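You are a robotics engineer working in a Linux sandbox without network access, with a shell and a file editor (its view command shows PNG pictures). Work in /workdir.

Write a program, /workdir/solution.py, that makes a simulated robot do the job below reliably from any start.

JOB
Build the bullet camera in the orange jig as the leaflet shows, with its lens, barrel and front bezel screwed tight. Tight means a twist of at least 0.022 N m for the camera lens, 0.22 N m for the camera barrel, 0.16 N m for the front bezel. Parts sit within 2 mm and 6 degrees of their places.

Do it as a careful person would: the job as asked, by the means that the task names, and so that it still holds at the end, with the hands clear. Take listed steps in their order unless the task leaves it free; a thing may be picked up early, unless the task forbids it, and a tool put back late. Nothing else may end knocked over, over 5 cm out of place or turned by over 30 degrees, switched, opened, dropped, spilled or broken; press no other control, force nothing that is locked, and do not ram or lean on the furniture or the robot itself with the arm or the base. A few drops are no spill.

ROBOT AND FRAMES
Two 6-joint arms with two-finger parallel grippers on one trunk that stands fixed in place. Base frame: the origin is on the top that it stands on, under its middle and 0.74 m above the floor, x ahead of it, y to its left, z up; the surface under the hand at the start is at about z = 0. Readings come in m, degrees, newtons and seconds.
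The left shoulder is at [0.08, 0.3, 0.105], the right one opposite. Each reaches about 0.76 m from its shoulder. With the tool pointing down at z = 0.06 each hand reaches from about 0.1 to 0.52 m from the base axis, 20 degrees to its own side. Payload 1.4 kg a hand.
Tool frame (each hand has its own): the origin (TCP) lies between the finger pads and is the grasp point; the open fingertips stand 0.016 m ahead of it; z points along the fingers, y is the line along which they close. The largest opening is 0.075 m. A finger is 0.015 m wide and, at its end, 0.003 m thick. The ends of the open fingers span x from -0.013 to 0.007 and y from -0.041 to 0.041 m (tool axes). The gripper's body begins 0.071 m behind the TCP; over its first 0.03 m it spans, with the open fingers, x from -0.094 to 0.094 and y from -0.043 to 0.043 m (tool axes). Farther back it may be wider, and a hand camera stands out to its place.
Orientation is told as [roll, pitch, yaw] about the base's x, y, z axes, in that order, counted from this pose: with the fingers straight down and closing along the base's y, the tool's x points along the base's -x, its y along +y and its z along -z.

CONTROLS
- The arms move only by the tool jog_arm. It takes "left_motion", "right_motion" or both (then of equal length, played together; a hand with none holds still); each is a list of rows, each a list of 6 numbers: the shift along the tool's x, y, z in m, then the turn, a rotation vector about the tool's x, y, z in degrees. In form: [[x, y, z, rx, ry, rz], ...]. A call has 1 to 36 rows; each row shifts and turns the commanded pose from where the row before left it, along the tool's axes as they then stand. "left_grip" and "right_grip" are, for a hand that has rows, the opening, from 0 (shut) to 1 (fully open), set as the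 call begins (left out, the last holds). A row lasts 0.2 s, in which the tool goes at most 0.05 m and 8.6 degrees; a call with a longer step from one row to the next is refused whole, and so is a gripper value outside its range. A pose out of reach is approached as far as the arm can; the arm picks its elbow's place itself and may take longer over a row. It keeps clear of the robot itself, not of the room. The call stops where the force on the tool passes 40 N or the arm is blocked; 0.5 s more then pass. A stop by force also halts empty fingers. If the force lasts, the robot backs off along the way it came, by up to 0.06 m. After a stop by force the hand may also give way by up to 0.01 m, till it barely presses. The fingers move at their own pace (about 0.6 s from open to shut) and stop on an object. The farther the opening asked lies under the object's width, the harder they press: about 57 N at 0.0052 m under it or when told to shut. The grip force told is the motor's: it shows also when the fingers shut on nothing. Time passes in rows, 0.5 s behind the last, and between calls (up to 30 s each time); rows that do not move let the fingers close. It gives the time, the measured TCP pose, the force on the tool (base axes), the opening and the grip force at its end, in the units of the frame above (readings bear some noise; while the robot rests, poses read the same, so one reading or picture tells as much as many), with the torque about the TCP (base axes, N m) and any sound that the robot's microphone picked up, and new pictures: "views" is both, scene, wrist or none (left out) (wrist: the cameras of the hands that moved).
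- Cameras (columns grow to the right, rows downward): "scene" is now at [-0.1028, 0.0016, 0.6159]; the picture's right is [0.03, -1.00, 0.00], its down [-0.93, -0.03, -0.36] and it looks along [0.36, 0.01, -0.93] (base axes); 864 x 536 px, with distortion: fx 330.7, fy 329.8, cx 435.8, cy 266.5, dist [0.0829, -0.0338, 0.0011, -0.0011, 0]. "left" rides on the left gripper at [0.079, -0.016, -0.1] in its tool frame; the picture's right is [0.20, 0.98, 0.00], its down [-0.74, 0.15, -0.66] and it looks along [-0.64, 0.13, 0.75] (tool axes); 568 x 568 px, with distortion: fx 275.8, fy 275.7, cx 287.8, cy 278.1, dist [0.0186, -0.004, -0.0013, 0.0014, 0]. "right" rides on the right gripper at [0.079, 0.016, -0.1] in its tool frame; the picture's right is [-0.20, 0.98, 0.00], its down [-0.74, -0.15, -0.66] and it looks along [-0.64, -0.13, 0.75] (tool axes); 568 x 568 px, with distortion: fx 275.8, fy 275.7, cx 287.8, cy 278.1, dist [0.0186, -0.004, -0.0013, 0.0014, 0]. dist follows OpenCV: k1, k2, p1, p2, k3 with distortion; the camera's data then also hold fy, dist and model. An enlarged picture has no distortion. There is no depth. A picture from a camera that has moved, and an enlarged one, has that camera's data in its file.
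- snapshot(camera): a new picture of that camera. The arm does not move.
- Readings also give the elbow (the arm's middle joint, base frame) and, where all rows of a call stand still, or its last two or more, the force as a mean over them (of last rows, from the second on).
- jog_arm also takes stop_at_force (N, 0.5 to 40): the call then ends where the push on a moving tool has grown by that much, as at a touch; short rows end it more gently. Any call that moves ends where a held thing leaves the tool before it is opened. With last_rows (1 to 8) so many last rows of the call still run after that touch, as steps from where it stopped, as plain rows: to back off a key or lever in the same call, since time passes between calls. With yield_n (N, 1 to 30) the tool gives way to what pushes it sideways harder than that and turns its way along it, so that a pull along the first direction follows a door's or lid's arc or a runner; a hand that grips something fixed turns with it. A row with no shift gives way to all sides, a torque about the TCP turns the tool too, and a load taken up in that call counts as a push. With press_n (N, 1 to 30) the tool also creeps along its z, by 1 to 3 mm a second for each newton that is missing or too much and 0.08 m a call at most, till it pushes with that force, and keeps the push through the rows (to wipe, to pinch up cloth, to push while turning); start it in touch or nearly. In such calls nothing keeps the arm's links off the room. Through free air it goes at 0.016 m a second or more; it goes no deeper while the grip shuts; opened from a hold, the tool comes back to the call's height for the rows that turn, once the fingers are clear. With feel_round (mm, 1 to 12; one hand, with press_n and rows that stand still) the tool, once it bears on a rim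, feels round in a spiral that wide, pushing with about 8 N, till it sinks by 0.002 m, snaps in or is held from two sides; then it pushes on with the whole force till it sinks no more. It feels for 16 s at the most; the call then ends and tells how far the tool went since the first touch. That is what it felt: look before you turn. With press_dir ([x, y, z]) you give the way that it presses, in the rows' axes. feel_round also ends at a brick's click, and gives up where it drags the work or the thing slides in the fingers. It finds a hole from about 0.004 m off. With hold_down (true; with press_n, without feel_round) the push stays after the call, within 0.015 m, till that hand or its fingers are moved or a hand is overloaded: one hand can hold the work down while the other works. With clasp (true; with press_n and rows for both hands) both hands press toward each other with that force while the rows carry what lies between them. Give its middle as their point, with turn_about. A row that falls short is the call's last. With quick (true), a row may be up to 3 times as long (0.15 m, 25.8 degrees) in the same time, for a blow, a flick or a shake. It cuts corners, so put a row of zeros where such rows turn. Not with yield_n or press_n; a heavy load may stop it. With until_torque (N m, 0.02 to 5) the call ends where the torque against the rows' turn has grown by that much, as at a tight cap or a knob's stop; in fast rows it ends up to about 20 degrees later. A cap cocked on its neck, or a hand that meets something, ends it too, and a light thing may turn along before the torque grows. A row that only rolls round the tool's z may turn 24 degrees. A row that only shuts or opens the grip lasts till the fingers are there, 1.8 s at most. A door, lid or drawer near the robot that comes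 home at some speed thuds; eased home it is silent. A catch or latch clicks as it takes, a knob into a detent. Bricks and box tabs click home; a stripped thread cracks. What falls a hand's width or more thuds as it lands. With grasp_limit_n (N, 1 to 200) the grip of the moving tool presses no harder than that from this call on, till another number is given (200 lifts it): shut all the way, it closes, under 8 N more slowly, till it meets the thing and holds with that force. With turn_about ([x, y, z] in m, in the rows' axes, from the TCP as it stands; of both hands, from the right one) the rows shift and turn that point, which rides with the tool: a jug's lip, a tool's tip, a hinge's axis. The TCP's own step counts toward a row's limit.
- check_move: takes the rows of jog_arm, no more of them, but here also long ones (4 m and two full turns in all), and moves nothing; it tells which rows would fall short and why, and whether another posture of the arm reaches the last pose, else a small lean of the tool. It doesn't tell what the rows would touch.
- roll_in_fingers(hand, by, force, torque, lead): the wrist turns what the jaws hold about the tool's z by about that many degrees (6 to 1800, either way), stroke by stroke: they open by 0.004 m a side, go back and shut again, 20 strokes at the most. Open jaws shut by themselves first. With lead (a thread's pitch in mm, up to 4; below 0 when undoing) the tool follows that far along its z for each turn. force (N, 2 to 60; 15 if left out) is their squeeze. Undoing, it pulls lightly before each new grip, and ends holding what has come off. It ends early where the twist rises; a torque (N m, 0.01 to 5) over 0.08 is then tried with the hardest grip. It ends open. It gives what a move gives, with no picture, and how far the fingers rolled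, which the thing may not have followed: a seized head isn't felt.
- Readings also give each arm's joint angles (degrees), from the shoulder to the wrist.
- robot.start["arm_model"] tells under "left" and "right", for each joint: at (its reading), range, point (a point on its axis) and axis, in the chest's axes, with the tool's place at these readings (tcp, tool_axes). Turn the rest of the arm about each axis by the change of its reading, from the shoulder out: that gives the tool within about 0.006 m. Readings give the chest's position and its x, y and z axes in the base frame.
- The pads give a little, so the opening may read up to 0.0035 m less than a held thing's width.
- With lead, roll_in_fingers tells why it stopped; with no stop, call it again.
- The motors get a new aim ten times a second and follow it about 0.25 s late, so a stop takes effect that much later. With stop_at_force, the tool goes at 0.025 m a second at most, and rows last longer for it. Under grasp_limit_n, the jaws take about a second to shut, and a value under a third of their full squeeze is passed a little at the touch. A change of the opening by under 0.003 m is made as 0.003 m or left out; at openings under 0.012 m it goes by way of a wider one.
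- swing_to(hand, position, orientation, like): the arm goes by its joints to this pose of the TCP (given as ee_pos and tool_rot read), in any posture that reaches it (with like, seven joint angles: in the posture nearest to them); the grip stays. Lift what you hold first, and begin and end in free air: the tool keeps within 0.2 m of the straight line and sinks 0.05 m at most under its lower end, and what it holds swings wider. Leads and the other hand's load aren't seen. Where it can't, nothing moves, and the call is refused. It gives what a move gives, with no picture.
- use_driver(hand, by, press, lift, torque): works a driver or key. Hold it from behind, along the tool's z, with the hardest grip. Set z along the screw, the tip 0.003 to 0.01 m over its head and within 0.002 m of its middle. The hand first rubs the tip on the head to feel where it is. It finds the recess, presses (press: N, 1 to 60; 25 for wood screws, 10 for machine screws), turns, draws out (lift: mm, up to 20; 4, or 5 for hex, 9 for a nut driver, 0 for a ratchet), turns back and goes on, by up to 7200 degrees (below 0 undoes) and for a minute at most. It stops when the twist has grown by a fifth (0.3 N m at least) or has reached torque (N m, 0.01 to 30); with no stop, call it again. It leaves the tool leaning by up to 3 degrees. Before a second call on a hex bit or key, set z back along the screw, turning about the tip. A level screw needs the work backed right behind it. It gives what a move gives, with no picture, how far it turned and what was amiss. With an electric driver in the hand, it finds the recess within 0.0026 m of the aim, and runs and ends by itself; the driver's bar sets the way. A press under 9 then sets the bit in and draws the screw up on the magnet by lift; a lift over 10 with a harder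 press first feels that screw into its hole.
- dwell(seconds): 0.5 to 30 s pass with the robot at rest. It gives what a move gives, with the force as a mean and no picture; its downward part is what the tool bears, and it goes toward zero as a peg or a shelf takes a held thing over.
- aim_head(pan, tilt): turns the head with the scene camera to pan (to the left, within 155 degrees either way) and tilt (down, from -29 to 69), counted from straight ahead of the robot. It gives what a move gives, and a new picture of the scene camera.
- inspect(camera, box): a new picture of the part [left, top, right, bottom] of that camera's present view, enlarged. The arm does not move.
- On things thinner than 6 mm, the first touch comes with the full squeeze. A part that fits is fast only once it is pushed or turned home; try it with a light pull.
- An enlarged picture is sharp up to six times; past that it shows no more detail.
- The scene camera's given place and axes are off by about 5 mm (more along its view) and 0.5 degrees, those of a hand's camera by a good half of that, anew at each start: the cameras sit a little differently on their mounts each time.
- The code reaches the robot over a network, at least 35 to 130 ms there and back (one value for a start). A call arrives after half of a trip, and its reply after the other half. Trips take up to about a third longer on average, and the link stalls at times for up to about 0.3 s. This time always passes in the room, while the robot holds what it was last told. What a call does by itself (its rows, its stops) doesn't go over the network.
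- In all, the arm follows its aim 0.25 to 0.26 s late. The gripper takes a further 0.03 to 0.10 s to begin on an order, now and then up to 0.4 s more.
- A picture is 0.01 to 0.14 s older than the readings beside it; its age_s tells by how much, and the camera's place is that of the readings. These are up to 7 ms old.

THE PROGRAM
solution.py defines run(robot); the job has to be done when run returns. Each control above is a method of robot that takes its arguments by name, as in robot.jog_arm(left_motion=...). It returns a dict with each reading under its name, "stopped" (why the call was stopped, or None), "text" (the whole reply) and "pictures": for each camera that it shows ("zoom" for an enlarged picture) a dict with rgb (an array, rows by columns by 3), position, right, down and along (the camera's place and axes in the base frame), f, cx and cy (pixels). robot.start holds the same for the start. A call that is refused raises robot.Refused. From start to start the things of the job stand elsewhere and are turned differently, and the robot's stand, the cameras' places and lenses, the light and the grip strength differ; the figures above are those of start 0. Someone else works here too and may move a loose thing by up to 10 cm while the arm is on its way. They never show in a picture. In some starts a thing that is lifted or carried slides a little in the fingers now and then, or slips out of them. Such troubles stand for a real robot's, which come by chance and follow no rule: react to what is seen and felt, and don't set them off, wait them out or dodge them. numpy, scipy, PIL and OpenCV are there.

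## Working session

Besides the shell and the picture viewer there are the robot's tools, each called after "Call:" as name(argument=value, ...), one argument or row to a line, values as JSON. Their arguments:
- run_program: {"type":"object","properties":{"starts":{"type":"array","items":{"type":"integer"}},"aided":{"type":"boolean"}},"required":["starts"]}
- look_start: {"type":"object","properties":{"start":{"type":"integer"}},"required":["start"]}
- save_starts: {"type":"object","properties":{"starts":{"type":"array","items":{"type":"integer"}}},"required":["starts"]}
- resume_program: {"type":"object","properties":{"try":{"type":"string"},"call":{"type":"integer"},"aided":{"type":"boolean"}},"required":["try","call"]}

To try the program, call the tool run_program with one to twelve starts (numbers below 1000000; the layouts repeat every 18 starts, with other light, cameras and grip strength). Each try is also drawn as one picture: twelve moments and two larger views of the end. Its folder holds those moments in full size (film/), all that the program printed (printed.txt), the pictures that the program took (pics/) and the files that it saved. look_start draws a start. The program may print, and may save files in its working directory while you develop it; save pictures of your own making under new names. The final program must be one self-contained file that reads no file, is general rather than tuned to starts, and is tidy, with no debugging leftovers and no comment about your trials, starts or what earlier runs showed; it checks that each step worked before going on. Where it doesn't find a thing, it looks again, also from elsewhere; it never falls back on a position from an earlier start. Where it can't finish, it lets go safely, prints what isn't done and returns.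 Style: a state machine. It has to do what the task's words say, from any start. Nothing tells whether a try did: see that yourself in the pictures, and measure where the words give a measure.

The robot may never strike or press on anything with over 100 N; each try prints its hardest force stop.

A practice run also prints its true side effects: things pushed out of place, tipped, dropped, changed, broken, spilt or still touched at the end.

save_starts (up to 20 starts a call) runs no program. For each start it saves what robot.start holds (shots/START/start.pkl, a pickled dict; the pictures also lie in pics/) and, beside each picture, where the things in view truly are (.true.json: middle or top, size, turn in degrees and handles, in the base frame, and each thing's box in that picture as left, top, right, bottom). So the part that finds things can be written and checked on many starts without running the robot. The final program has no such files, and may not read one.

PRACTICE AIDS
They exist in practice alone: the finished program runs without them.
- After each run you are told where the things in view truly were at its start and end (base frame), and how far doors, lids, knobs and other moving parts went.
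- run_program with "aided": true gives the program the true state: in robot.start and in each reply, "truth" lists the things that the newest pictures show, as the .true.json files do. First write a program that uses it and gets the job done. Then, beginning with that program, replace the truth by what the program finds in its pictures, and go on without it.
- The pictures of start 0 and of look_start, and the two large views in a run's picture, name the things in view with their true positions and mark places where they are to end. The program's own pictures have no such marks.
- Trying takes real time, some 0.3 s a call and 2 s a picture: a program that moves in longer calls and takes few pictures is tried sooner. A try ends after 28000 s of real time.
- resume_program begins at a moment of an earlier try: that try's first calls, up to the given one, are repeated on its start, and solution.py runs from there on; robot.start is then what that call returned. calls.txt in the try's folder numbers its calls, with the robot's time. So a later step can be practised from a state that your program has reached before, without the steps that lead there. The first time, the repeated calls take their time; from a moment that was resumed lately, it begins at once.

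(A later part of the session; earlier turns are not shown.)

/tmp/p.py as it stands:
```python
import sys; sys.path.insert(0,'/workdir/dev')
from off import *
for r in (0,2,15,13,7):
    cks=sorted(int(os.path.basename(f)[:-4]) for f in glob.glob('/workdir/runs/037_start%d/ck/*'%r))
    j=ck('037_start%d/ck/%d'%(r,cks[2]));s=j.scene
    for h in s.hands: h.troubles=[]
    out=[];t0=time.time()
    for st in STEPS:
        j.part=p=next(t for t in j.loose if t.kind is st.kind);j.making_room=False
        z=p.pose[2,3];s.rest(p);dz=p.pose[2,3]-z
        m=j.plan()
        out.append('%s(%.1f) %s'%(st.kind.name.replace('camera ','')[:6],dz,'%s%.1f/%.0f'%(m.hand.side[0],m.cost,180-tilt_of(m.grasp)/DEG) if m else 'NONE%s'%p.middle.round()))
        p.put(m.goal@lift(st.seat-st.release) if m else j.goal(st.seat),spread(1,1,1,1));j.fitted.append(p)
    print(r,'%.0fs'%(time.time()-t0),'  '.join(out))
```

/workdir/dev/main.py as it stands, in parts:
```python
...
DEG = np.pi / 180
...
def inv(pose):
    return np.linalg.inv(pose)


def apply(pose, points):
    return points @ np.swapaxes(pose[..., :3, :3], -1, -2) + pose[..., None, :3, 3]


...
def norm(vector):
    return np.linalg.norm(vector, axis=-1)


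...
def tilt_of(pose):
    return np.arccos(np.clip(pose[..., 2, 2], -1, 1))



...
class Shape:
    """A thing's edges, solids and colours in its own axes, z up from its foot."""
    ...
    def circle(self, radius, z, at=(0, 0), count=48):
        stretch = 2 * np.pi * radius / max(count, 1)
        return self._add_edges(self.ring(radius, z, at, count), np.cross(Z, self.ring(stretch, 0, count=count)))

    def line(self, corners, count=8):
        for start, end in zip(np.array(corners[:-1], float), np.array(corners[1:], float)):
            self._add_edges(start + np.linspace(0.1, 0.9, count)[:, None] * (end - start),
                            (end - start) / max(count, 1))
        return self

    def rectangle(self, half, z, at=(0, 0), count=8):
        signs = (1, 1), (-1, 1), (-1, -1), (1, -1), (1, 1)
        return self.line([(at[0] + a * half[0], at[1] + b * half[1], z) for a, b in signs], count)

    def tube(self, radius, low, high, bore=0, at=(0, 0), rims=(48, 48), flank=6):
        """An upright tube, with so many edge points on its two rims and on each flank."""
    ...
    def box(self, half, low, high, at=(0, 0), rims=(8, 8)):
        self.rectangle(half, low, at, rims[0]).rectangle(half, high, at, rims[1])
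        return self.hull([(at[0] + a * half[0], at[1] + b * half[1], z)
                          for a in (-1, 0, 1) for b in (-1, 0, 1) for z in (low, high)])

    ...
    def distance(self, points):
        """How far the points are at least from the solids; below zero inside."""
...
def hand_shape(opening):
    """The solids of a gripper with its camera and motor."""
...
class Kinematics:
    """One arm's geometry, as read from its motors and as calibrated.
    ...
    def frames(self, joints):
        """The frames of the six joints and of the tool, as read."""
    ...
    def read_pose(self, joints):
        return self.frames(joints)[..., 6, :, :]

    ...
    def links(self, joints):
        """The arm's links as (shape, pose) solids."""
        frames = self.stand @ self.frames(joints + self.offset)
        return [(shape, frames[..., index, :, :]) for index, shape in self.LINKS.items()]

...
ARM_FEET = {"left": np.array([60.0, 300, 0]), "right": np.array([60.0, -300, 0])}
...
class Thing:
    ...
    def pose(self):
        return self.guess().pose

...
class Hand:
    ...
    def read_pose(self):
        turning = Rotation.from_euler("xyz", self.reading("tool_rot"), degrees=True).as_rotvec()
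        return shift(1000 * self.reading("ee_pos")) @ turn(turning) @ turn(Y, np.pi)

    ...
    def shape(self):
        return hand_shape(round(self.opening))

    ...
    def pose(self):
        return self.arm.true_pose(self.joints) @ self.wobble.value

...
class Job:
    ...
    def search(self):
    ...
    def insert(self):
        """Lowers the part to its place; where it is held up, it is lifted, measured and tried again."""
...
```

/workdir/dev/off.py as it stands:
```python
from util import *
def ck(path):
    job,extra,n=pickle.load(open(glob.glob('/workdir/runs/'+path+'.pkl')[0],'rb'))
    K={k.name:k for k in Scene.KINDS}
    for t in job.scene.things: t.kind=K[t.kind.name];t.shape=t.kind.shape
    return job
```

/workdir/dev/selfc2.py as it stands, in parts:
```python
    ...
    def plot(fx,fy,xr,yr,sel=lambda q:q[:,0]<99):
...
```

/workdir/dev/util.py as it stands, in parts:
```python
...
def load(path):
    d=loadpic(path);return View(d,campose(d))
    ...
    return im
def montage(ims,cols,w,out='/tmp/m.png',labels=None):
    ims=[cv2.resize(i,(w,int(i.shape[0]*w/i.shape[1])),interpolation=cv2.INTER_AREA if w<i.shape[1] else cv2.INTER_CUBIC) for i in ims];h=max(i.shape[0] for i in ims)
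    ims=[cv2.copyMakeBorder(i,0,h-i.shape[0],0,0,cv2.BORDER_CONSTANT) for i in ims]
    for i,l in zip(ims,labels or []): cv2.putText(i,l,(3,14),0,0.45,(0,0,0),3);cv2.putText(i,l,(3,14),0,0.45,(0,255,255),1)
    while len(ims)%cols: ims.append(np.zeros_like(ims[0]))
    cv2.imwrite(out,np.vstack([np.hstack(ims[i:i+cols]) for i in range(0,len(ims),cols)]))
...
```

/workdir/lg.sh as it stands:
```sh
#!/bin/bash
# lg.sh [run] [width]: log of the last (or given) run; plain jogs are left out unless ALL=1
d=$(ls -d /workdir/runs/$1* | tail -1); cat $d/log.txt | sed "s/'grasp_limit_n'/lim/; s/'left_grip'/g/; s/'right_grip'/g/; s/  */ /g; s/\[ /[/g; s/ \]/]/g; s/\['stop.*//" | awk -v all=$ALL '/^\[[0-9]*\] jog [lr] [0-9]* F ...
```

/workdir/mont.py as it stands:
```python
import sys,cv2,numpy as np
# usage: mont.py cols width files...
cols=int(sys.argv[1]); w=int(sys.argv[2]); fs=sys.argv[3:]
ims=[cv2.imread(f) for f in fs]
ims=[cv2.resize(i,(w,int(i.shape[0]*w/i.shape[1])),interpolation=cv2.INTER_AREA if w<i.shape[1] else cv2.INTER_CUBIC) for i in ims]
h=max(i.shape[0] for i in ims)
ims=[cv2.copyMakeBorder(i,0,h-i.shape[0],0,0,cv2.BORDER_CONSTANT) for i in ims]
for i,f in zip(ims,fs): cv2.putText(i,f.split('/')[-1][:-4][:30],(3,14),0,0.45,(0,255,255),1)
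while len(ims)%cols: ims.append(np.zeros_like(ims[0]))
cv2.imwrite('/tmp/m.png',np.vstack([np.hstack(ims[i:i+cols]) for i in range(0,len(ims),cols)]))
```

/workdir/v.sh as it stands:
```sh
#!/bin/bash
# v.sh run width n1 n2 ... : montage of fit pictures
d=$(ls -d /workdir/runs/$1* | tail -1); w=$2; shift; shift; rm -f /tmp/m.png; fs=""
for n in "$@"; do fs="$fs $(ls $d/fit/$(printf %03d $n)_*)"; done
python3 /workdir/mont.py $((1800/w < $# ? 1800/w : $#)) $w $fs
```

```bash
cd /workdir/dev; cat > inter.py <<'EOF'
from util import *
def biggap(shape,poses,solids):
    r=np.full(len(poses),999.)
    for o,p in solids:
        rel=inv(p)@poses
        r=np.min([r,o.distance(apply(rel,shape.skin)).min(1),shape.distance(apply(inv(rel),o.skin)).min(1)],axis=0)
    return r
D=pickle.load(open('/workdir/runs/041_start0/rays.pkl','rb'))
La,Ra=Kinematics(ARM_FEET['left']),Kinematics(ARM_FEET['right'])
mast=Shape().tube(58,0,15).box((35,42),0,250,(-5,0))
for z in range(0,250,25): mast.box((35,42),z,z+25,(-5,0))
foot=Shape().tube(50,0,65,at=(60,300))
sh=hand_shape(30)
R=[]
for i,(lj,path,t) in enumerate(D):
    m=re.search(r'fall short: row (\d+).*?\(row \d+: ([^;)]*)',t)
    k=int(m[1]) if m else len(path)
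    kind=0 if not m else 1 if 'body' in m[2] else 2
    q=path[max(0,k-1):k+1];T=Ra.read_pose(q)
    bodies=[(sh,T)]+Ra.links(q)
    gm=np.array([biggap(s,P,[(mast,np.eye(4))]) for s,P in bodies])
    gf=biggap(sh,T,[(foot,np.eye(4))]);ga=np.min([biggap(s,P,La.links(lj)) for s,P in bodies],0)
    S=apply(T[0],sh.skin)-La.foot;r=norm(S[:,:2]);a=r.argmin()
    R.append((kind,lj[1]/DEG,k,gm[:,0].min(),gm[:,-1].min(),gm[:,0].argmin(),gf[0],ga[0],r[a],S[a,2],np.arctan2(S[a,1],S[a,0])/DEG-lj[0]/DEG))
R=np.array(R).round()
print('kind park row gmast0 gmast1 body gfoot garm r z az')
r=R[(R[:,0]==1)&(R[:,2]>9)];print(r[np.argsort(r[:,3])][::3])
print(R[R[:,0]==2])
r=R[R[:,0]==0];print(r[np.argsort(r[:,8])][:40:3]);print(np.sort(r[:,3])[:20])
EOF
python3 inter.py
```

```text
kind park row gmast0 gmast1 body gfoot garm r z az
[[   1.  -10.   12.  -33.  -34.    0.  153.   82.  195.  234. -155.]
 [   1.   20.   14.  -19.  -20.    0.  130.  146.  192.  174. -164.]
 [   1.   30.   32.   -7.   -7.    2.   55.   40.  105.  115. -190.]
 [   1.   20.   25.    0.   -1.    2.   50.   27.  107.   60. -167.]
 [   1.  -10.   28.    7.    6.    2.   22.  -10.   68.  148. -129.]
 [   1.   20.   29.   14.   13.    1.   25.    2.   66.   90. -150.]
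 [   1.  -10.   25.   17.   17.    2.   34.  -16.   83.  112. -138.]
 [   1.   30.   21.   22.   20.    1.   41.   47.   96.   85. -158.]
 [   1.   20.   28.   25.   24.    2.   14.    8.   64.  113. -116.]
 [   1.   20.   24.   30.   28.    2.   20.    8.   58.  133.  -99.]
 [   1.  -10.   25.   34.   32.    2.   22.    5.   61.  134. -115.]
 [   1.   20.   21.   35.   32.    1.   62.   33.  112.   47. -172.]
 [   1.  -10.   29.   36.   34.    1.   22.    5.   56.  123.  -99.]
 [   1.  -10.   20.   38.   36.    1.   55.   54.  106.   44. -158.]
 [   1.  -10.   30.   42.   40.    1.   -3.    5.   47.   55. -113.]
 [   1.   20.   22.   47.   46.    2.   44.   31.   86.  129. -137.]
 [   1.  -10.   23.   52.   50.    1.   25.   29.   75.   10. -126.]
 [   1.   30.   26.   58.   57.    1.   17.   28.   67.   12. -160.]
 [   1.   30.   16.   64.   62.    2.   44.   58.   97.   11. -160.]
 [   1.   30.   32.   70.   70.    1.   10.   54.   60.   12. -171.]
 [   1.  -10.   29.   79.   77.    1.   16.   14.   66.   55. -104.]]
[[   2.  -10.   32.   17.   11.    1.   46.  -13.   71.  149. -164.]
 [   2.  -10.   28.   13.   11.    1.   14.   -8.   43.  143. -105.]
 [   2.  -10.   31.   48.   45.    2.   31.  -16.   38.  237. -117.]
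 [   2.  -10.   30.   48.   47.    2.   28.  -18.   35.  238. -113.]
 [   2.  -10.   29.   28.   26.    1.   19.   -7.   45.  120. -106.]
 [   2.  -10.   27.   40.   38.    1.   16.   -1.   49.  178.  -96.]
 [   2.  -10.   28.   43.   43.    1.    6.    6.   54.  133. -127.]
 [   2.  -10.   32.   13.   10.    2.    7.  -15.   35.  178. -113.]
 [   2.   20.   29.   11.    9.    1.   11.   -7.   41.  143.  -94.]
 [   2.   20.   30.   25.   24.    1.   14.   -4.   34.  172.  -78.]
 [   2.   20.   25.   25.   23.    1.   19.    4.   57.  146.  -77.]
 [   2.   20.   30.   42.   40.    2.    6.    2.   42.  178. -124.]
 [   2.   20.   31.   27.   25.    2.    8.   -3.   33.  178.  -99.]
 [   2.   20.   30.   43.   41.    1.   29.    3.   41.  116. -121.]
 [   2.   30.   30.   39.   37.    1.    5.   -4.   42.  134. -119.]
 [   2.   30.   32.    2.    1.    1.   27.    9.    8.  233. -202.]
 [   2.   30.   31.   28.   26.    1.   28.    2.   32.  238. -155.]]
[[   0.   30.   33.   46.   46.    1.   38.   -7.   11.  145. -183.]
 [   0.   20.   33.   30.   30.    1.   29.   -3.   22.  237. -105.]
 [   0.   20.   33.   20.   20.    1.   33.    8.   28.  233. -162.]
 [   0.  -10.   33.   55.   55.    1.   30.    0.   34.  159. -139.]
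 [   0.   30.   33.   44.   44.    1.   29.   15.   40.  238. -170.]
 [   0.  -10.   33.   26.   26.    1.   19.    6.   44.  119. -129.]
 [   0.   30.   33.   47.   47.    1.   30.   11.   48.  117. -128.]
 [   0.  -10.   33.   39.   39.    2.   17.    7.   50.  176. -138.]
 [   0.   20.   33.   57.   57.    1.   43.   36.   53.  149. -161.]
 [   0.   30.   33.   14.   14.    1.    8.    3.   56.   74. -160.]
 [   0.   30.   33.   50.   50.    1.    9.   18.   61.   10. -128.]
 [   0.   30.   33.   16.   16.    1.   13.    8.   63.  110. -137.]
 [   0.   20.   33.   15.   15.    1.   27.   19.   67.   92. -143.]
 [   0.   20.   33.   31.   31.    0.   33.   18.   70.  121. -104.]]
[-27. -15. -13.  -9.  -6.  -6.  -5.  -5.  -5.  -4.  -3.  -1.  -1.  -0.   3.   4.   5.   6.   7.   8.]
```

```bash
cd /workdir/dev; cat > inter2.py <<'EOF'
from util import *
import matplotlib;matplotlib.use('Agg');import matplotlib.pyplot as plt
D=pickle.load(open('/workdir/runs/041_start0/rays.pkl','rb'))
Ra=Kinematics(ARM_FEET['right'])
fig,ax=plt.subplots(2,2,figsize=(15,11))
for i,(lj,path,t) in enumerate(D):
    m=re.search(r'fall short: row (\d+).*?\(row \d+: ([^;)]*)',t)
    k=int(m[1]) if m else len(path)-1
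    kind=0 if not m else 1 if 'body' in m[2] else 2
    if kind==2: continue
    F=Ra.frames(path[k]);P=np.vstack([F[1,:3,3],F[2,:3,3],apply(F[2],np.array([[-60,0,0.]])),F[3:6,:3,3],apply(F[6],np.array([[-44,0,-92.],[0,0,0]]))])
    for a,(u,v) in zip(ax[kind],[(1,0),(1,2)]): a.plot(P[:,u],P[:,v],'-',lw=.4,c='gr'[kind]);a.set_aspect(1);a.grid(True)
plt.tight_layout();plt.savefig('/tmp/m.png',dpi=80)
EOF
python3 inter2.py 2>&1 | tail -3
```

```text
    import matplotlib;matplotlib.use('Agg');import matplotlib.pyplot as plt
    ^^^^^^^^^^^^^^^^^
ModuleNotFoundError: No module named 'matplotlib'
```

```bash
cd /workdir/dev; cat > inter2.py <<'EOF'
from util import *
D=pickle.load(open('/workdir/runs/041_start0/rays.pkl','rb'))
Ra=Kinematics(ARM_FEET['right'])
ims=[np.full((420,720,3),255,np.uint8) for _ in range(4)]
for im in ims:
    for y in range(-300,400,100): cv2.line(im,(360-y,0),(360-y,420),(200,200,200))
    for x in range(0,400,100): cv2.line(im,(0,370-x),(720,370-x),(200,200,200))
for i,(lj,path,t) in enumerate(D):
    m=re.search(r'fall short: row (\d+).*?\(row \d+: ([^;)]*)',t)
    k=int(m[1]) if m else len(path)-1
    kind=0 if not m else 1 if 'body' in m[2] else 2
    if kind==2: continue
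    F=Ra.frames(path[k]);P=np.vstack([F[1,:3,3],F[2,:3,3],apply(F[2],np.array([[-60,0,0.]])),F[3:6,:3,3],apply(F[6],np.array([[-44,0,-92.],[0,0,0]]))])
    for a,v in zip(ims[2*kind:],[0,2]): cv2.polylines(a,[np.c_[360-P[:,1],370-P[:,v]].astype(np.int32)],False,[(0,150,0),(0,0,255)][kind],1,cv2.LINE_AA)
montage(ims,2,720)
EOF
python3 inter2.py 2>&1 | tail -3
```

```text
(no output)
```

View /tmp/m.png

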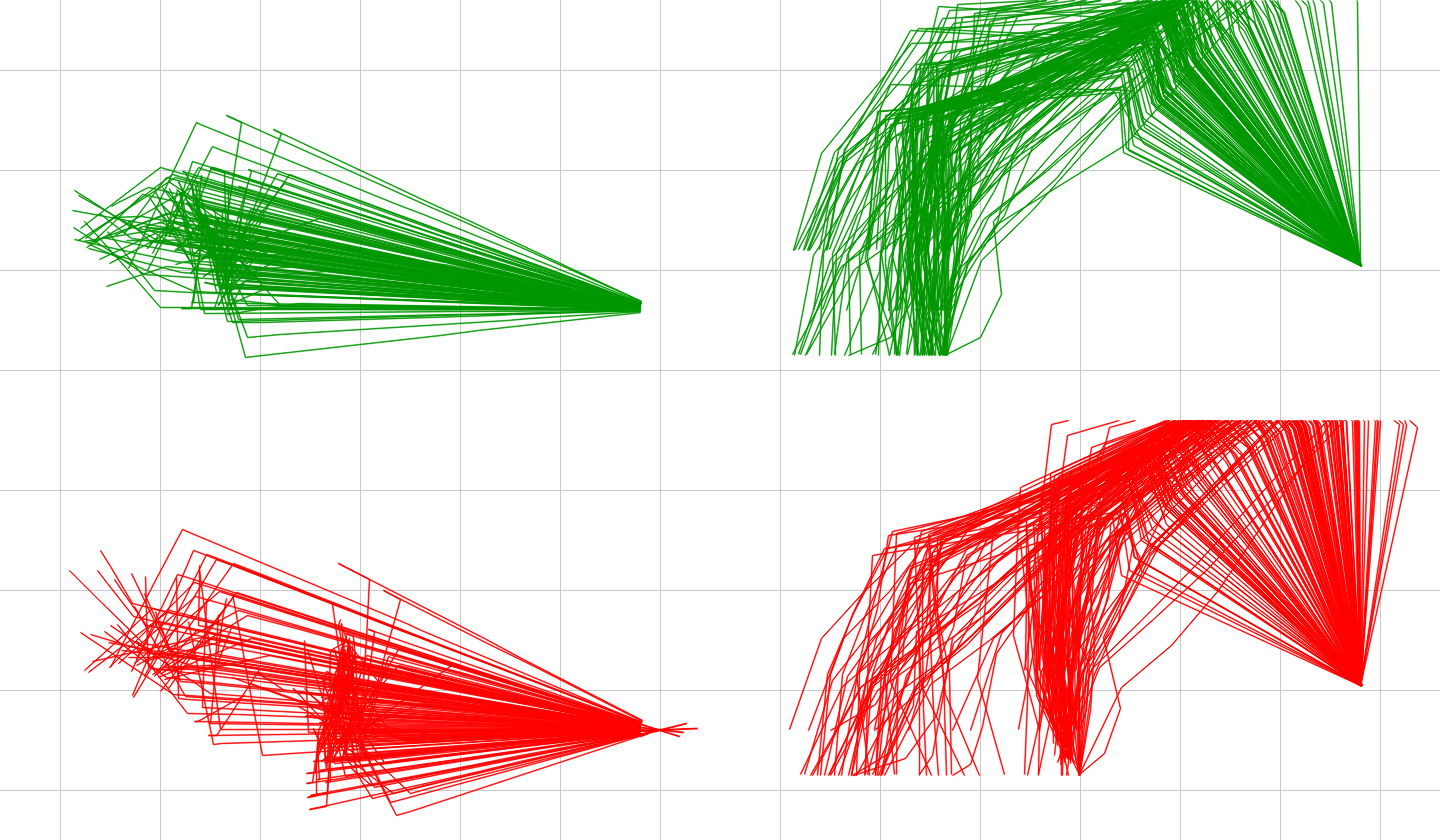

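```bash
cd /workdir/dev; cat > inter3.py <<'EOF'
from util import *
D=pickle.load(open('/workdir/runs/041_start0/rays.pkl','rb'))
Ra=Kinematics(ARM_FEET['right']);sh=hand_shape(30)
ims=[np.full((600,720,3),255,np.uint8) for _ in range(4)]
OK=[];BAD=[]
for i,(lj,path,t) in enumerate(D):
    m=re.search(r'fall short: row (\d+).*?\(row \d+: ([^;)]*)',t)
    k=int(m[1]) if m else len(path)
    kind=0 if not m else 1 if 'body' in m[2] else 2
    OK+=list(path[3:k])
    if kind==1: BAD.append((path[k],k))
def pts(q): return apply(Ra.read_pose(q),sh.skin)
P=pts(np.array(OK)).reshape(-1,3)
# free space seen by the hand's skin
for im,(lo,hi) in zip(ims,[(-20,25),(25,70),(70,150),(150,400)]):
    p=P[(P[:,2]>lo)&(P[:,2]<hi)];u=(560-1.5*p[:,1]).astype(int);v=(450-1.5*p[:,0]).astype(int);k=(u>0)&(u<720)&(v>0)&(v<600)
    im[v[k],u[k]]=(0,140,0)
    for y in range(-100,400,50): cv2.line(im,(int(560-1.5*y),0),(int(560-1.5*y),600),(200,200,200))
    for x in range(-100,400,50): cv2.line(im,(0,int(450-1.5*x)),(720,int(450-1.5*x)),(200,200,200))
    cv2.circle(im,(560,450),87,(255,0,0));cv2.rectangle(im,(560-63,450-45),(560+63,450+60),(255,0,0));cv2.circle(im,(110,360),75,(255,0,0))
from scipy.spatial import cKDTree
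T=cKDTree(P[::2])
for q,k in BAD:
    p=pts(q);d=T.query(p)[0];j=d.argmax();b=np.searchsorted([25,70,150],p[j,2])
    cv2.circle(ims[b],(int(560-1.5*p[j,1]),int(450-1.5*p[j,0])),int(2+min(d[j],15)/3),(0,0,255) if k>9 else (255,0,255))
montage(ims,2,720)
EOF
python3 inter3.py 2>&1 | tail -3
```

```text
(no output)
```

View /tmp/m.png

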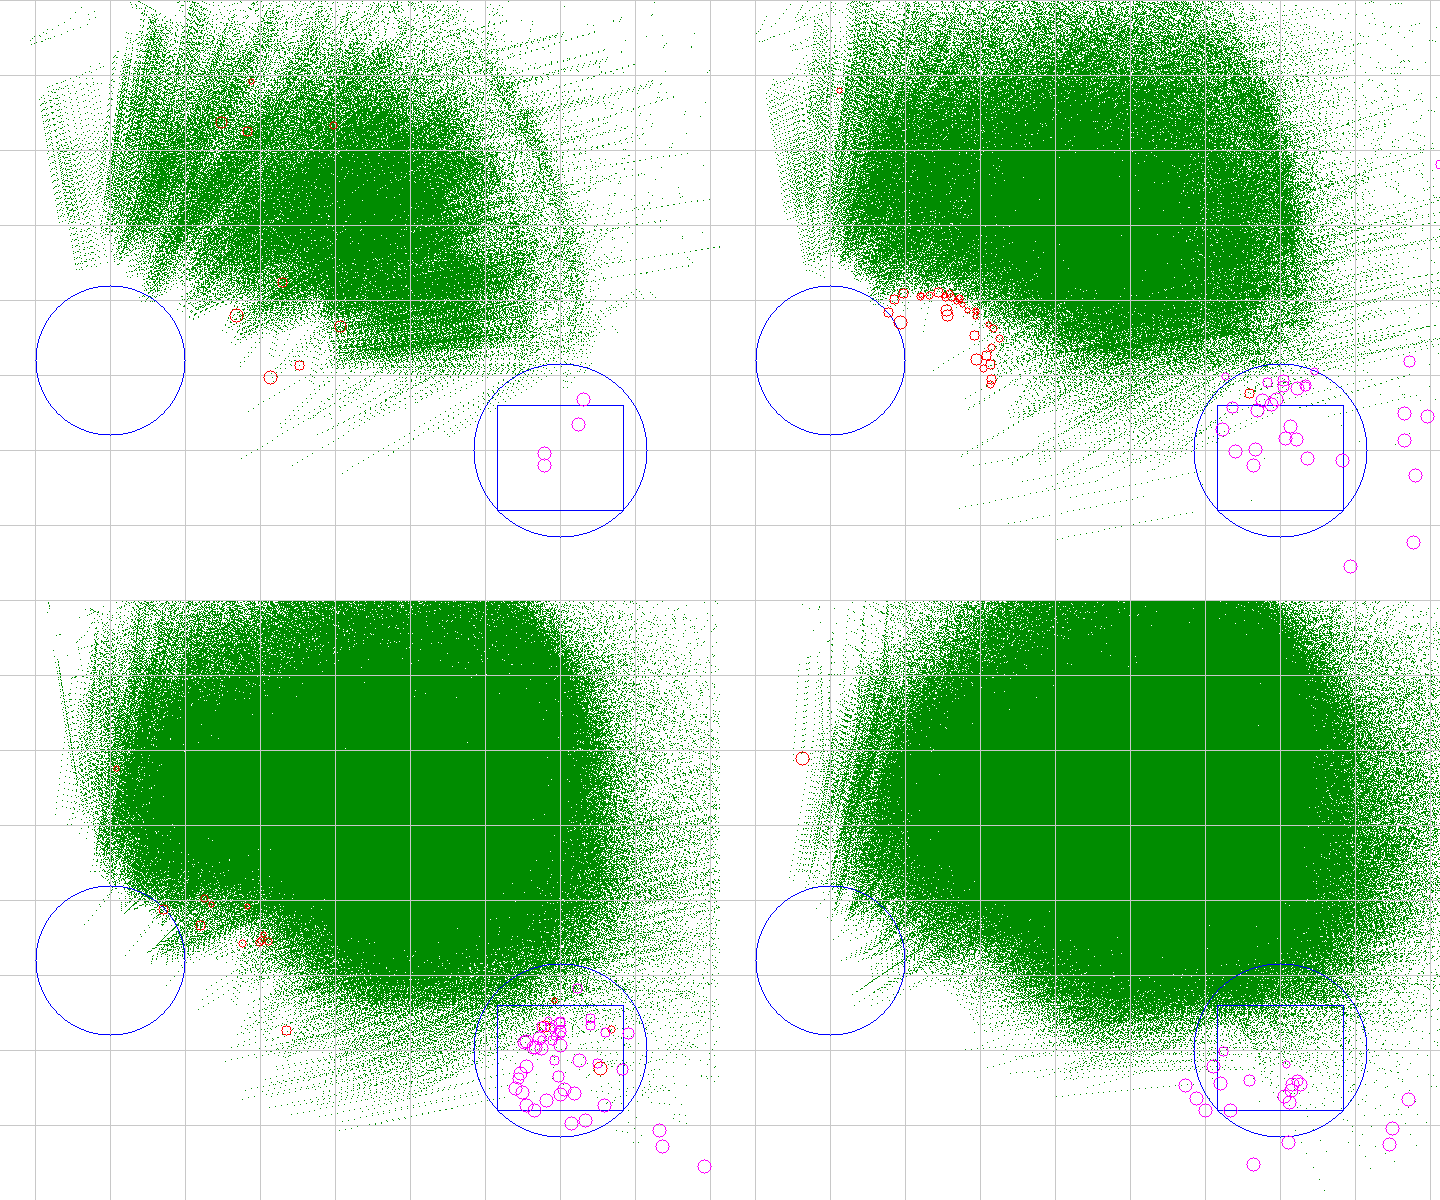

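```bash
cd /workdir; ./lg.sh 040_start3/ 170 | awk '/== approach 1/{f=1} f' | grep -v "settled\|jog" | head -48; ls /tmp/p.py
```

```text
/tmp/p.pycat: /workdir/runs/040_start3/solution.py/log.txt: Not a directory
```

```bash
cd /workdir; sed -i 's|^d=$(ls -d /workdir/runs/$1\* \| tail -1)|d=/workdir/runs/$1; [ -n "$1" -a -d "$d" ] \|\| d=$(ls -d /workdir/runs/$1* \| tail -1)|' lg.sh v.sh; ./lg.sh 040_start3 170 | awk '/== approach 1/{f=1} f' | grep -v "settled\|jog" | head -48; cat /tmp/p.py
```

```text
[106] == approach 1 sealing ring r 338s [293. 200. 18.] t0 y-99.0
[106] plan sealing ring 7.0 9.7s ('left', 'lean 0', '[-31. 8. 118. 55. 1. 74.]', '[-55. 49. 49. 83. 1. -10.]')
[110] see l sealing ring ok s0.83 v0.92 m1.1 [1.3 0.9 -2.2] [287.2 200.2 17.5] t0.2 y-0.0 #60
[110] == grasp 1 sealing ring l 356s [293. 200. 18.] t0 y-99.0
[112] see l sealing ring ok s0.85 v0.90 m1.1 [0.4 0.2 -1.8] [287.1 199.9 16.2] t0.0 y-0.0 #61
[116] lower 0.4 errs [0.4 0.1 0.4]
[117] == lift 1 sealing ring l 364s [293. 199. 19.] t1 y-97.0
[119] see l sealing ring ok s0.91 v0.81 m3.0 [0.5 2.2 -1.9] [286.9 198.3 37.6] t0.9 y-0.0 #62
[119] == carry 1 sealing ring l 370s [293. 199. 40.] t1 y-97.0
[124] see l tail cap ok s0.78 v0.94 m2.3 [1.4 1. -1.1] [270.9 -71.4 10.5] t0.1 y89.7 #63
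[124] see l sealing ring ok s0.88 v0.81 m1.3 [0.4 0.3 -1.9] [272.5 -74. 96.9] t5.6 y59.7 #64
[127] == insert 1 sealing ring l 401s [278. -70. 56.] t0 y-37.0
[128] see l tail cap ok s0.72 v0.78 m2.1 [0.9 0.6 -0.8] [271. -71.4 10.5] t0.2 y89.7 #65
[128] see l sealing ring ok s0.88 v0.76 m1.0 [0.3 0.2 -1.5] [271.8 -71. 54.] t0.2 y59.9 #66
[129] see r tail cap ok s0.71 v0.90 m1.2 [0.8 0.3 -1.7] [270.9 -71.4 10.5] t0.2 y89.7 #67
[129] see r sealing ring ok s0.80 v0.82 m1.0 [0.8 0.7 -1.3] [271.7 -70.8 54.4] t0.0 y59.9 #68
[131] see l tail cap ok s0.72 v0.76 m1.4 [-0. 0.5 -0.9] [270.9 -71.5 10.5] t0.3 y89.7 #69
[131] see l sealing ring ok s0.86 v0.76 m0.6 [0.2 0.1 -0.8] [271.5 -70.6 50.] t0.2 y59.9 #70
[135] lower 0.4 errs [-0. 0.4]
[135] == let_go 1 sealing ring l 421s [278. -70. 48.] t0 y-37.0
[136] == check 1 sealing ring l 424s [278. -70. 41.] t12 y-37.0
[138] see l tail cap ok s0.76 v0.75 m2.5 [-1.9 -0.6 -1.6] [269.8 -72. 10.5] t0.3 y89.6 #71
[138] see l sealing ring ok s0.81 v0.82 m8.3 [-1.3 5.1 -4.] [270.1 -71.6 39.8] t12.5 y60.3 #72
[139] see r tail cap ok s0.74 v0.83 m1.7 [-0.2 0.5 -0.7] [270.3 -71.9 10.5] t0.3 y89.8 #73
[139] see r sealing ring ok s0.74 v0.58 m0.7 [0.3 0.2 -0.8] [270.7 -71.5 39.8] t12.6 y60.5 #74
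[139] SAY Setback: the sealing ring does not sit in its place.
[139] == recover 1 sealing ring l 435s [278. -70. 41.] t12 y-37.0
[141] == choose 1 sealing ring l 438s [278. -70. 41.] t12 y-37.0
[141] == approach 1 sealing ring r 438s [278. -70. 41.] t12 y-37.0
[141] plan sealing ring inf 10.8s None
[141] plan sealing ring inf 13.4s None
[141] plan sealing ring inf 15.0s None
[141] plan sealing ring inf 14.8s None
[141] plan sealing ring inf 10.7s None
[141] plan sealing ring inf 17.8s None
[146] see r sealing ring ok s0.75 v0.73 m0.8 [-0.6 -0.8 -1.9] [270.1 -70.5 40.4] t12.5 y60.4 #75
[146] SAY Setback: there is no way to take the sealing ring.
[146] == recover 1 sealing ring r 556s [278. -70. 41.] t12 y-37.0
[148] == choose 1 sealing ring r 559s [278. -70. 41.] t12 y-37.0
[148] == approach 1 sealing ring r 559s [278. -70. 41.] t12 y-37.0
[148] plan sealing ring inf 11.0s None
[148] plan sealing ring inf 11.8s None
[148] plan sealing ring inf 15.3s None
[148] plan sealing ring inf 10.7s None
[148] plan sealing ring inf 13.9s None
[148] plan sealing ring inf 13.1s None
[151] see r sealing ring ok s0.65 v0.95 m0.4 [-0.3 0.8 0.2] [270. -71.4 40.9] t12.5 y60.4 #76
[153] id sealing ring [271. -150. 10.] 0.09 [273.9 -147.2 11.7] t16.7 y45.5 #77
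import sys; sys.path.insert(0,'/workdir/dev')
from off import *
for r in (0,2,15,13,7):
    cks=sorted(int(os.path.basename(f)[:-4]) for f in glob.glob('/workdir/runs/037_start%d/ck/*'%r))
    j=ck('037_start%d/ck/%d'%(r,cks[2]));s=j.scene
    for h in s.hands: h.troubles=[]
    out=[];t0=time.time()
    for st in STEPS:
        j.part=p=next(t for t in j.loose if t.kind is st.kind);j.making_room=False
        z=p.pose[2,3];s.rest(p);dz=p.pose[2,3]-z
        m=j.plan()
        out.append('%s(%.1f) %s'%(st.kind.name.replace('camera ','')[:6],dz,'%s%.1f/%.0f'%(m.hand.side[0],m.cost,180-tilt_of(m.grasp)/DEG) if m else 'NONE%s'%p.middle.round()))
        p.put(m.goal@lift(st.seat-st.release) if m else j.goal(st.seat),spread(1,1,1,1));j.fitted.append(p)
    print(r,'%.0fs'%(time.time()-t0),'  '.join(out))
```

```bash
cd /workdir; ./v.sh 040_start3 440 68 70 72 74
```

```text
(no output)
```

View /tmp/m.png

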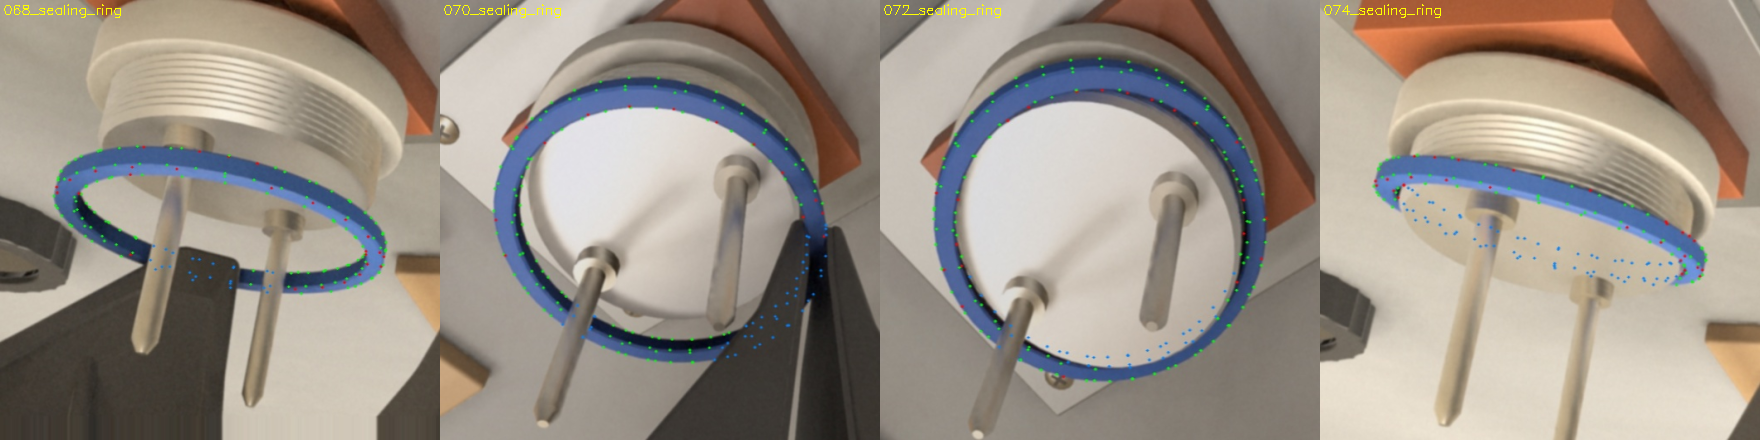

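```bash
cd /workdir; ./lg.sh 040_start12 170 | grep "bezel" | head -8;  ./lg.sh 040_start12 170 | awk '/== approach 5/{f=1} f' | grep -v "settled\|jog\|inf \|recover\|choose" | head -34; python3 - <<'EOF'
import json,glob
for f in glob.glob('/workdir/shots/12/pics/*scene*.true.json'):
    d=json.load(open(f))
    for t in (d if isinstance(d,list) else d.get('things',d.values())):
        if isinstance(t,dict) and t.get('name') in('sensor board','front bezel'): print({k:t[k] for k in t if k in('name','centre','tilt','yaw')})
EOF
```

```text
[20] id front bezel [414. 84. 19.] 0.54 [416.1 88.8 0.9] t1.0 y-0.0 #21
[21] id front bezel [362. 189. 31.] 0.15 [359.8 188. 27.3] t0.9 y-0.0 #22
[22] id front bezel [290. 215. 23.] 0.14 [285.3 222.1 7.6] t11.7 y179.0 #23
[23] id front bezel [496. -128. 7.] 0.00 
[24] id front bezel [409. 85. 20.] 0.56 [415.4 88.6 1.9] t1.0 y-0.0 #24
[25] id front bezel [389. 267. 33.] 0.22 [391.1 271.5 18.3] t2.8 y0.0 #25
[26] id front bezel [526. -138. 36.] 0.25 [534.3 -131.4 39.2] t3.3 y0.1 #26
[27] id front bezel [524. -113. 35.] 0.21 [512.9 -109. 25.9] t30.4 y88.2 #27
[317] == approach 5 sensor board r 865s [427. 73. 21.] t0 y75.0
[317] plan sensor board 5.7 25.0s ('left', 'lean 0', '[-31. 53. 51. 75. 0. -5.]', '[-72. 15. 111. 52. 0. -1.]')
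[323] see l sensor board ok s0.81 v0.53 m4.0 [-4.8 -0.2 -15.] [433.7 71.2 8.5] t0.3 y75.4 #161
[323] SAY Setback: the sensor board lies otherwise than it seemed to.
[325] == approach 5 sensor board r 948s [427. 73. 21.] t0 y75.0
[328] see l sensor board ok s0.77 v0.65 m1.8 [2.2 3.9 -4.] [431. 72.5 12.] t0.4 y75.4 #162
[328] SAY Setback: there is no way to take the sensor board.
[330] == approach 5 sensor board r 1122s [427. 73. 21.] t0 y75.0
[333] see l sensor board ok s0.69 v0.74 m1.0 [0.1 -0.9 -2.7] [430.6 70.6 12.9] t0.2 y75.1 #163
[333] SAY Setback: there is no way to take the sensor board.
[335] == approach 5 sensor board r 1256s [427. 73. 21.] t0 y75.0
[338] see l sensor board ok s0.77 v0.68 m1.1 [1. 1. 2.] [431.3 72.2 13.5] t0.2 y75.6 #164
[338] SAY Setback: there is no way to take the sensor board.
[340] == approach 5 sensor board r 1367s [427. 73. 21.] t0 y75.0
[343] see l sensor board ok s0.77 v0.71 m0.5 [-0.2 -0.2 -1.] [431.1 71.4 13.5] t0.2 y75.4 #165
[343] SAY Setback: there is no way to take the sensor board.
[345] == approach 5 sensor board r 1475s [427. 73. 21.] t0 y75.0
[348] see l sensor board ok s0.69 v0.72 m0.6 [-0.3 0.3 0.7] [431.6 71.9 13.8] t0.4 y75.5 #166
[348] SAY Setback: there is no way to take the sensor board.
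[350] == approach 5 sensor board r 1592s [427. 73. 21.] t0 y75.0
[353] see l sensor board ok s0.74 v0.70 m0.5 [-0.1 -0.3 -1.] [431.1 71.3 13.6] t0.3 y75.3 #167
[353] SAY Setback: there is no way to take the sensor board.
[355] == approach 5 sensor board r 1693s [427. 73. 21.] t0 y75.0
[358] see l sensor board ok s0.66 v0.73 m0.8 [0.7 -0.9 -0.3] [430.4 70.7 13.5] t0.5 y75.0 #168
[358] SAY Setback: there is no way to take the sensor board.
[360] == approach 5 sensor board r 1799s [427. 73. 21.] t0 y75.0
[363] see l sensor board ok s0.74 v0.68 m0.9 [0.9 1.1 1.4] [431.2 72.1 13.9] t0.1 y75.3 #169
[363] SAY Setback: there is no way to take the sensor board.
[365] == approach 5 sensor board r 1918s [427. 73. 21.] t0 y75.0
[365] plan sensor board 12.6 7.2s ('left', 'lean 0', '[-37. 32. 83. 64. 0. 109.]', '[-72. 14. 111. 53. 1. -1.]')
[369] see l sensor board ok s0.73 v0.68 m0.3 [0.7 0. 0.3] [431.5 71.6 13.8] t0.1 y75.2 #170
[369] == grasp 5 sensor board l 1949s [427. 73. 21.] t0 y75.0
[373] see l sensor board ok s0.78 v0.68 m1.1 [-0.1 -0.3 -0.2] [431.5 71.7 13.8] t0.0 y75.1 #171
[377] lower -0.3 errs [0.8 0.8 -0.3]
{'name': 'sensor board', 'centre': [0.427, 0.073, 0.021], 'yaw': 75.0, 'tilt': 0}
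{'name': 'front bezel', 'centre': [0.412, 0.09, 0.007], 'yaw': 108.0, 'tilt': 0}
```

```bash
cd /workdir; cat > /tmp/q.py <<'EOF'
import sys; sys.path.insert(0,'/workdir/dev')
from off import *
for n in (317,325,345,365):
    try: j=ck('040_start12/ck/%d'%n)
    except Exception as e: print(n,e);continue
    s=j.scene
    print(n,[(k.name,s.the(k).pose[:3,3].round(1),round(tilt_of(s.the(k).pose)/DEG,1)) for k in (SENSOR,BEZEL)])
print([(t.kind.name,t.pose[:3,3].round()) for t in s.things if norm(t.middle-s.the(SENSOR).middle)<120])
EOF
python3 /tmp/q.py; ./v.sh 040_start12 440 24 161 165
```

```text
317 [('sensor board', array([441.8,  73.3,   2.1]), np.float64(0.3)), ('front bezel', array([409.6,  87.8,   8.4]), np.float64(0.8))]
325 [('sensor board', array([433.7,  71.2,   8.5]), np.float64(0.0)), ('front bezel', array([409.8,  87.8,   8.4]), np.float64(0.8))]
345 [('sensor board', array([431.1,  71.4,  13.5]), np.float64(0.0)), ('front bezel', array([409.9,  87.8,   8.4]), np.float64(0.8))]
365 [('sensor board', array([431.2,  72.1,  13.9]), np.float64(0.0)), ('front bezel', array([409.9,  87.7,   8.4]), np.float64(0.8))]
[('sensor board', array([431.,  72.,  14.])), ('front bezel', array([410.,  88.,   8.])), ('lens hood', array([407., -14.,  -0.])), ('nylon spacer', array([484.,  86.,   0.]))]
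```

View /tmp/m.png

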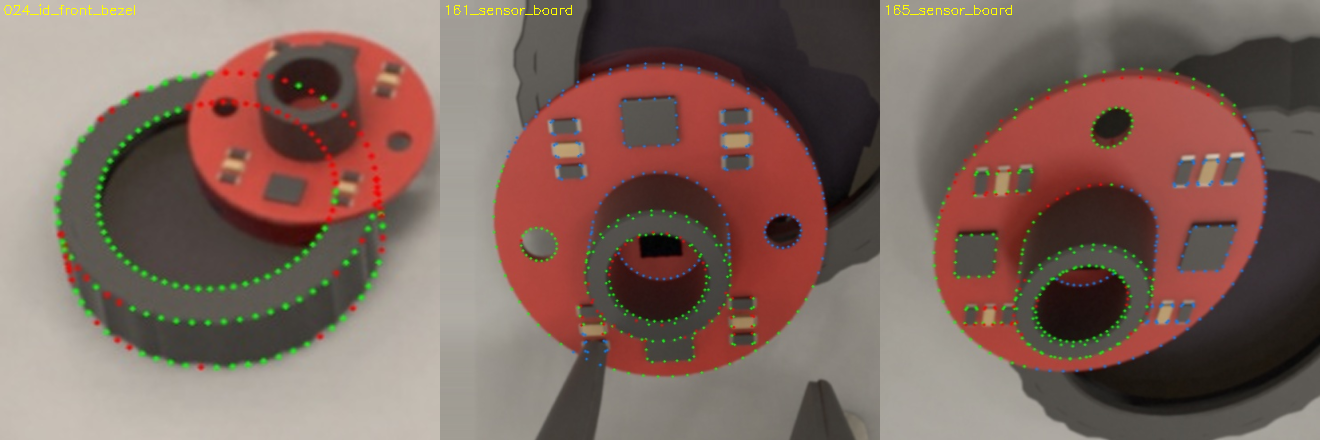

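```bash
cd /workdir/dev; cat > inter4.py <<'EOF'
from util import *
D=pickle.load(open('/workdir/runs/041_start0/rays.pkl','rb'))
Ra=Kinematics(ARM_FEET['right']);sh=hand_shape(30)
def eu(P): return norm(np.maximum(abs(P-[60,300,0])-[36,100,67],0))
tip=sh.skin[:,2]>-12;cam=sh.skin[:,0]>30;fin=(sh.skin[:,2]>-70)&~tip;body=~(tip|cam|fin)
R=[]
for i,(lj,path,t) in enumerate(D):
    m=re.search(r'fall short: row (\d+).*?\(row \d+: ([^;)]*)',t)
    k=int(m[1]) if m else len(path)-1
    kind=0 if not m else 1 if 'body' in m[2] else 2
    if k<=9: continue
    d=eu(apply(Ra.read_pose(path[k]),sh.skin))
    R.append((kind,d.min(),*[d[s].min() for s in(tip,fin,body,cam)]))
R=np.array(R).round();r=R[R[:,0]==1];print(r[r[:,1].argsort()][:,1:].astype(int).tolist())
r=R[R[:,0]!=1];print(r[r[:,1].argsort()][:25,1:].astype(int).tolist())
EOF
python3 inter4.py
```

```text
[[0, 0, 0, 36, 131], [0, 45, 3, 0, 33], [0, 0, 10, 39, 86], [0, 74, 5, 0, 134], [0, 39, 0, 0, 6], [0, 8, 0, 31, 131], [0, 8, 0, 35, 131], [0, 0, 0, 46, 133], [0, 0, 6, 47, 133], [0, 0, 0, 37, 132], [0, 29, 4, 0, 65], [0, 36, 6, 0, 40], [0, 0, 0, 27, 92], [0, 94, 58, 46, 0], [0, 39, 3, 0, 23], [0, 0, 0, 40, 74], [0, 124, 86, 71, 0], [0, 0, 0, 45, 129], [0, 10, 0, 32, 122], [0, 0, 0, 42, 132], [0, 4, 0, 34, 124], [0, 0, 0, 38, 73], [0, 0, 8, 47, 125], [0, 81, 50, 45, 0], [0, 0, 14, 72, 119], [0, 28, 0, 23, 134], [0, 107, 56, 29, 0], [0, 102, 58, 38, 0], [0, 102, 64, 58, 0], [0, 0, 12, 71, 119], [1, 1, 20, 77, 133], [2, 121, 86, 73, 2], [2, 69, 14, 2, 139], [2, 9, 2, 32, 119], [2, 21, 2, 4, 75], [2, 21, 2, 14, 60], [2, 2, 7, 32, 108], [3, 53, 3, 13, 147], [3, 9, 3, 4, 68], [3, 14, 3, 20, 90], [3, 3, 8, 63, 120], [3, 3, 21, 67, 121], [4, 103, 66, 53, 4], [4, 66, 13, 4, 125], [4, 82, 43, 31, 4], [4, 5, 4, 37, 116], [5, 6,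 5, 32, 115], [5, 66, 25, 15, 5], [5, 92, 15, 5, 163], [6, 6, 18, 69, 125], [7, 68, 35, 34, 7], [8, 46, 9, 8, 137], [8, 49, 20, 27, 8], [8, 100, 64, 52, 8], [10, 103, 22, 10, 97], [43, 93, 48, 43, 179], [43, 96, 52, 43, 86], [51, 51, 61, 110, 179], [70, 70, 75, 119, 198], [115, 115, 115, 139, 228], [130, 130, 142, 180, 225]]
[[0, 49, 5, 2, 0], [0, 0, 1, 46, 74], [0, 69, 17, 0, 8], [0, 56, 36, 35, 0], [0, 60, 26, 18, 0], [1, 12, 1, 23, 27], [2, 22, 2, 28, 133], [3, 3, 17, 78, 140], [3, 29, 3, 10, 31], [3, 3, 3, 19, 77], [3, 12, 3, 20, 91], [3, 3, 12, 36, 62], [4, 40, 16, 4, 30], [4, 9, 4, 36, 49], [4, 14, 7, 4, 57], [5, 31, 5, 29, 131], [6, 43, 22, 23, 6], [6, 34, 6, 25, 141], [7, 37, 8, 7, 10], [7, 13, 7, 37, 60], [7, 55, 20, 7, 11], [7, 47, 14, 7, 33], [7, 26, 7, 38, 144], [8, 37, 16, 8, 42], [8, 8, 18, 56, 106]]
```

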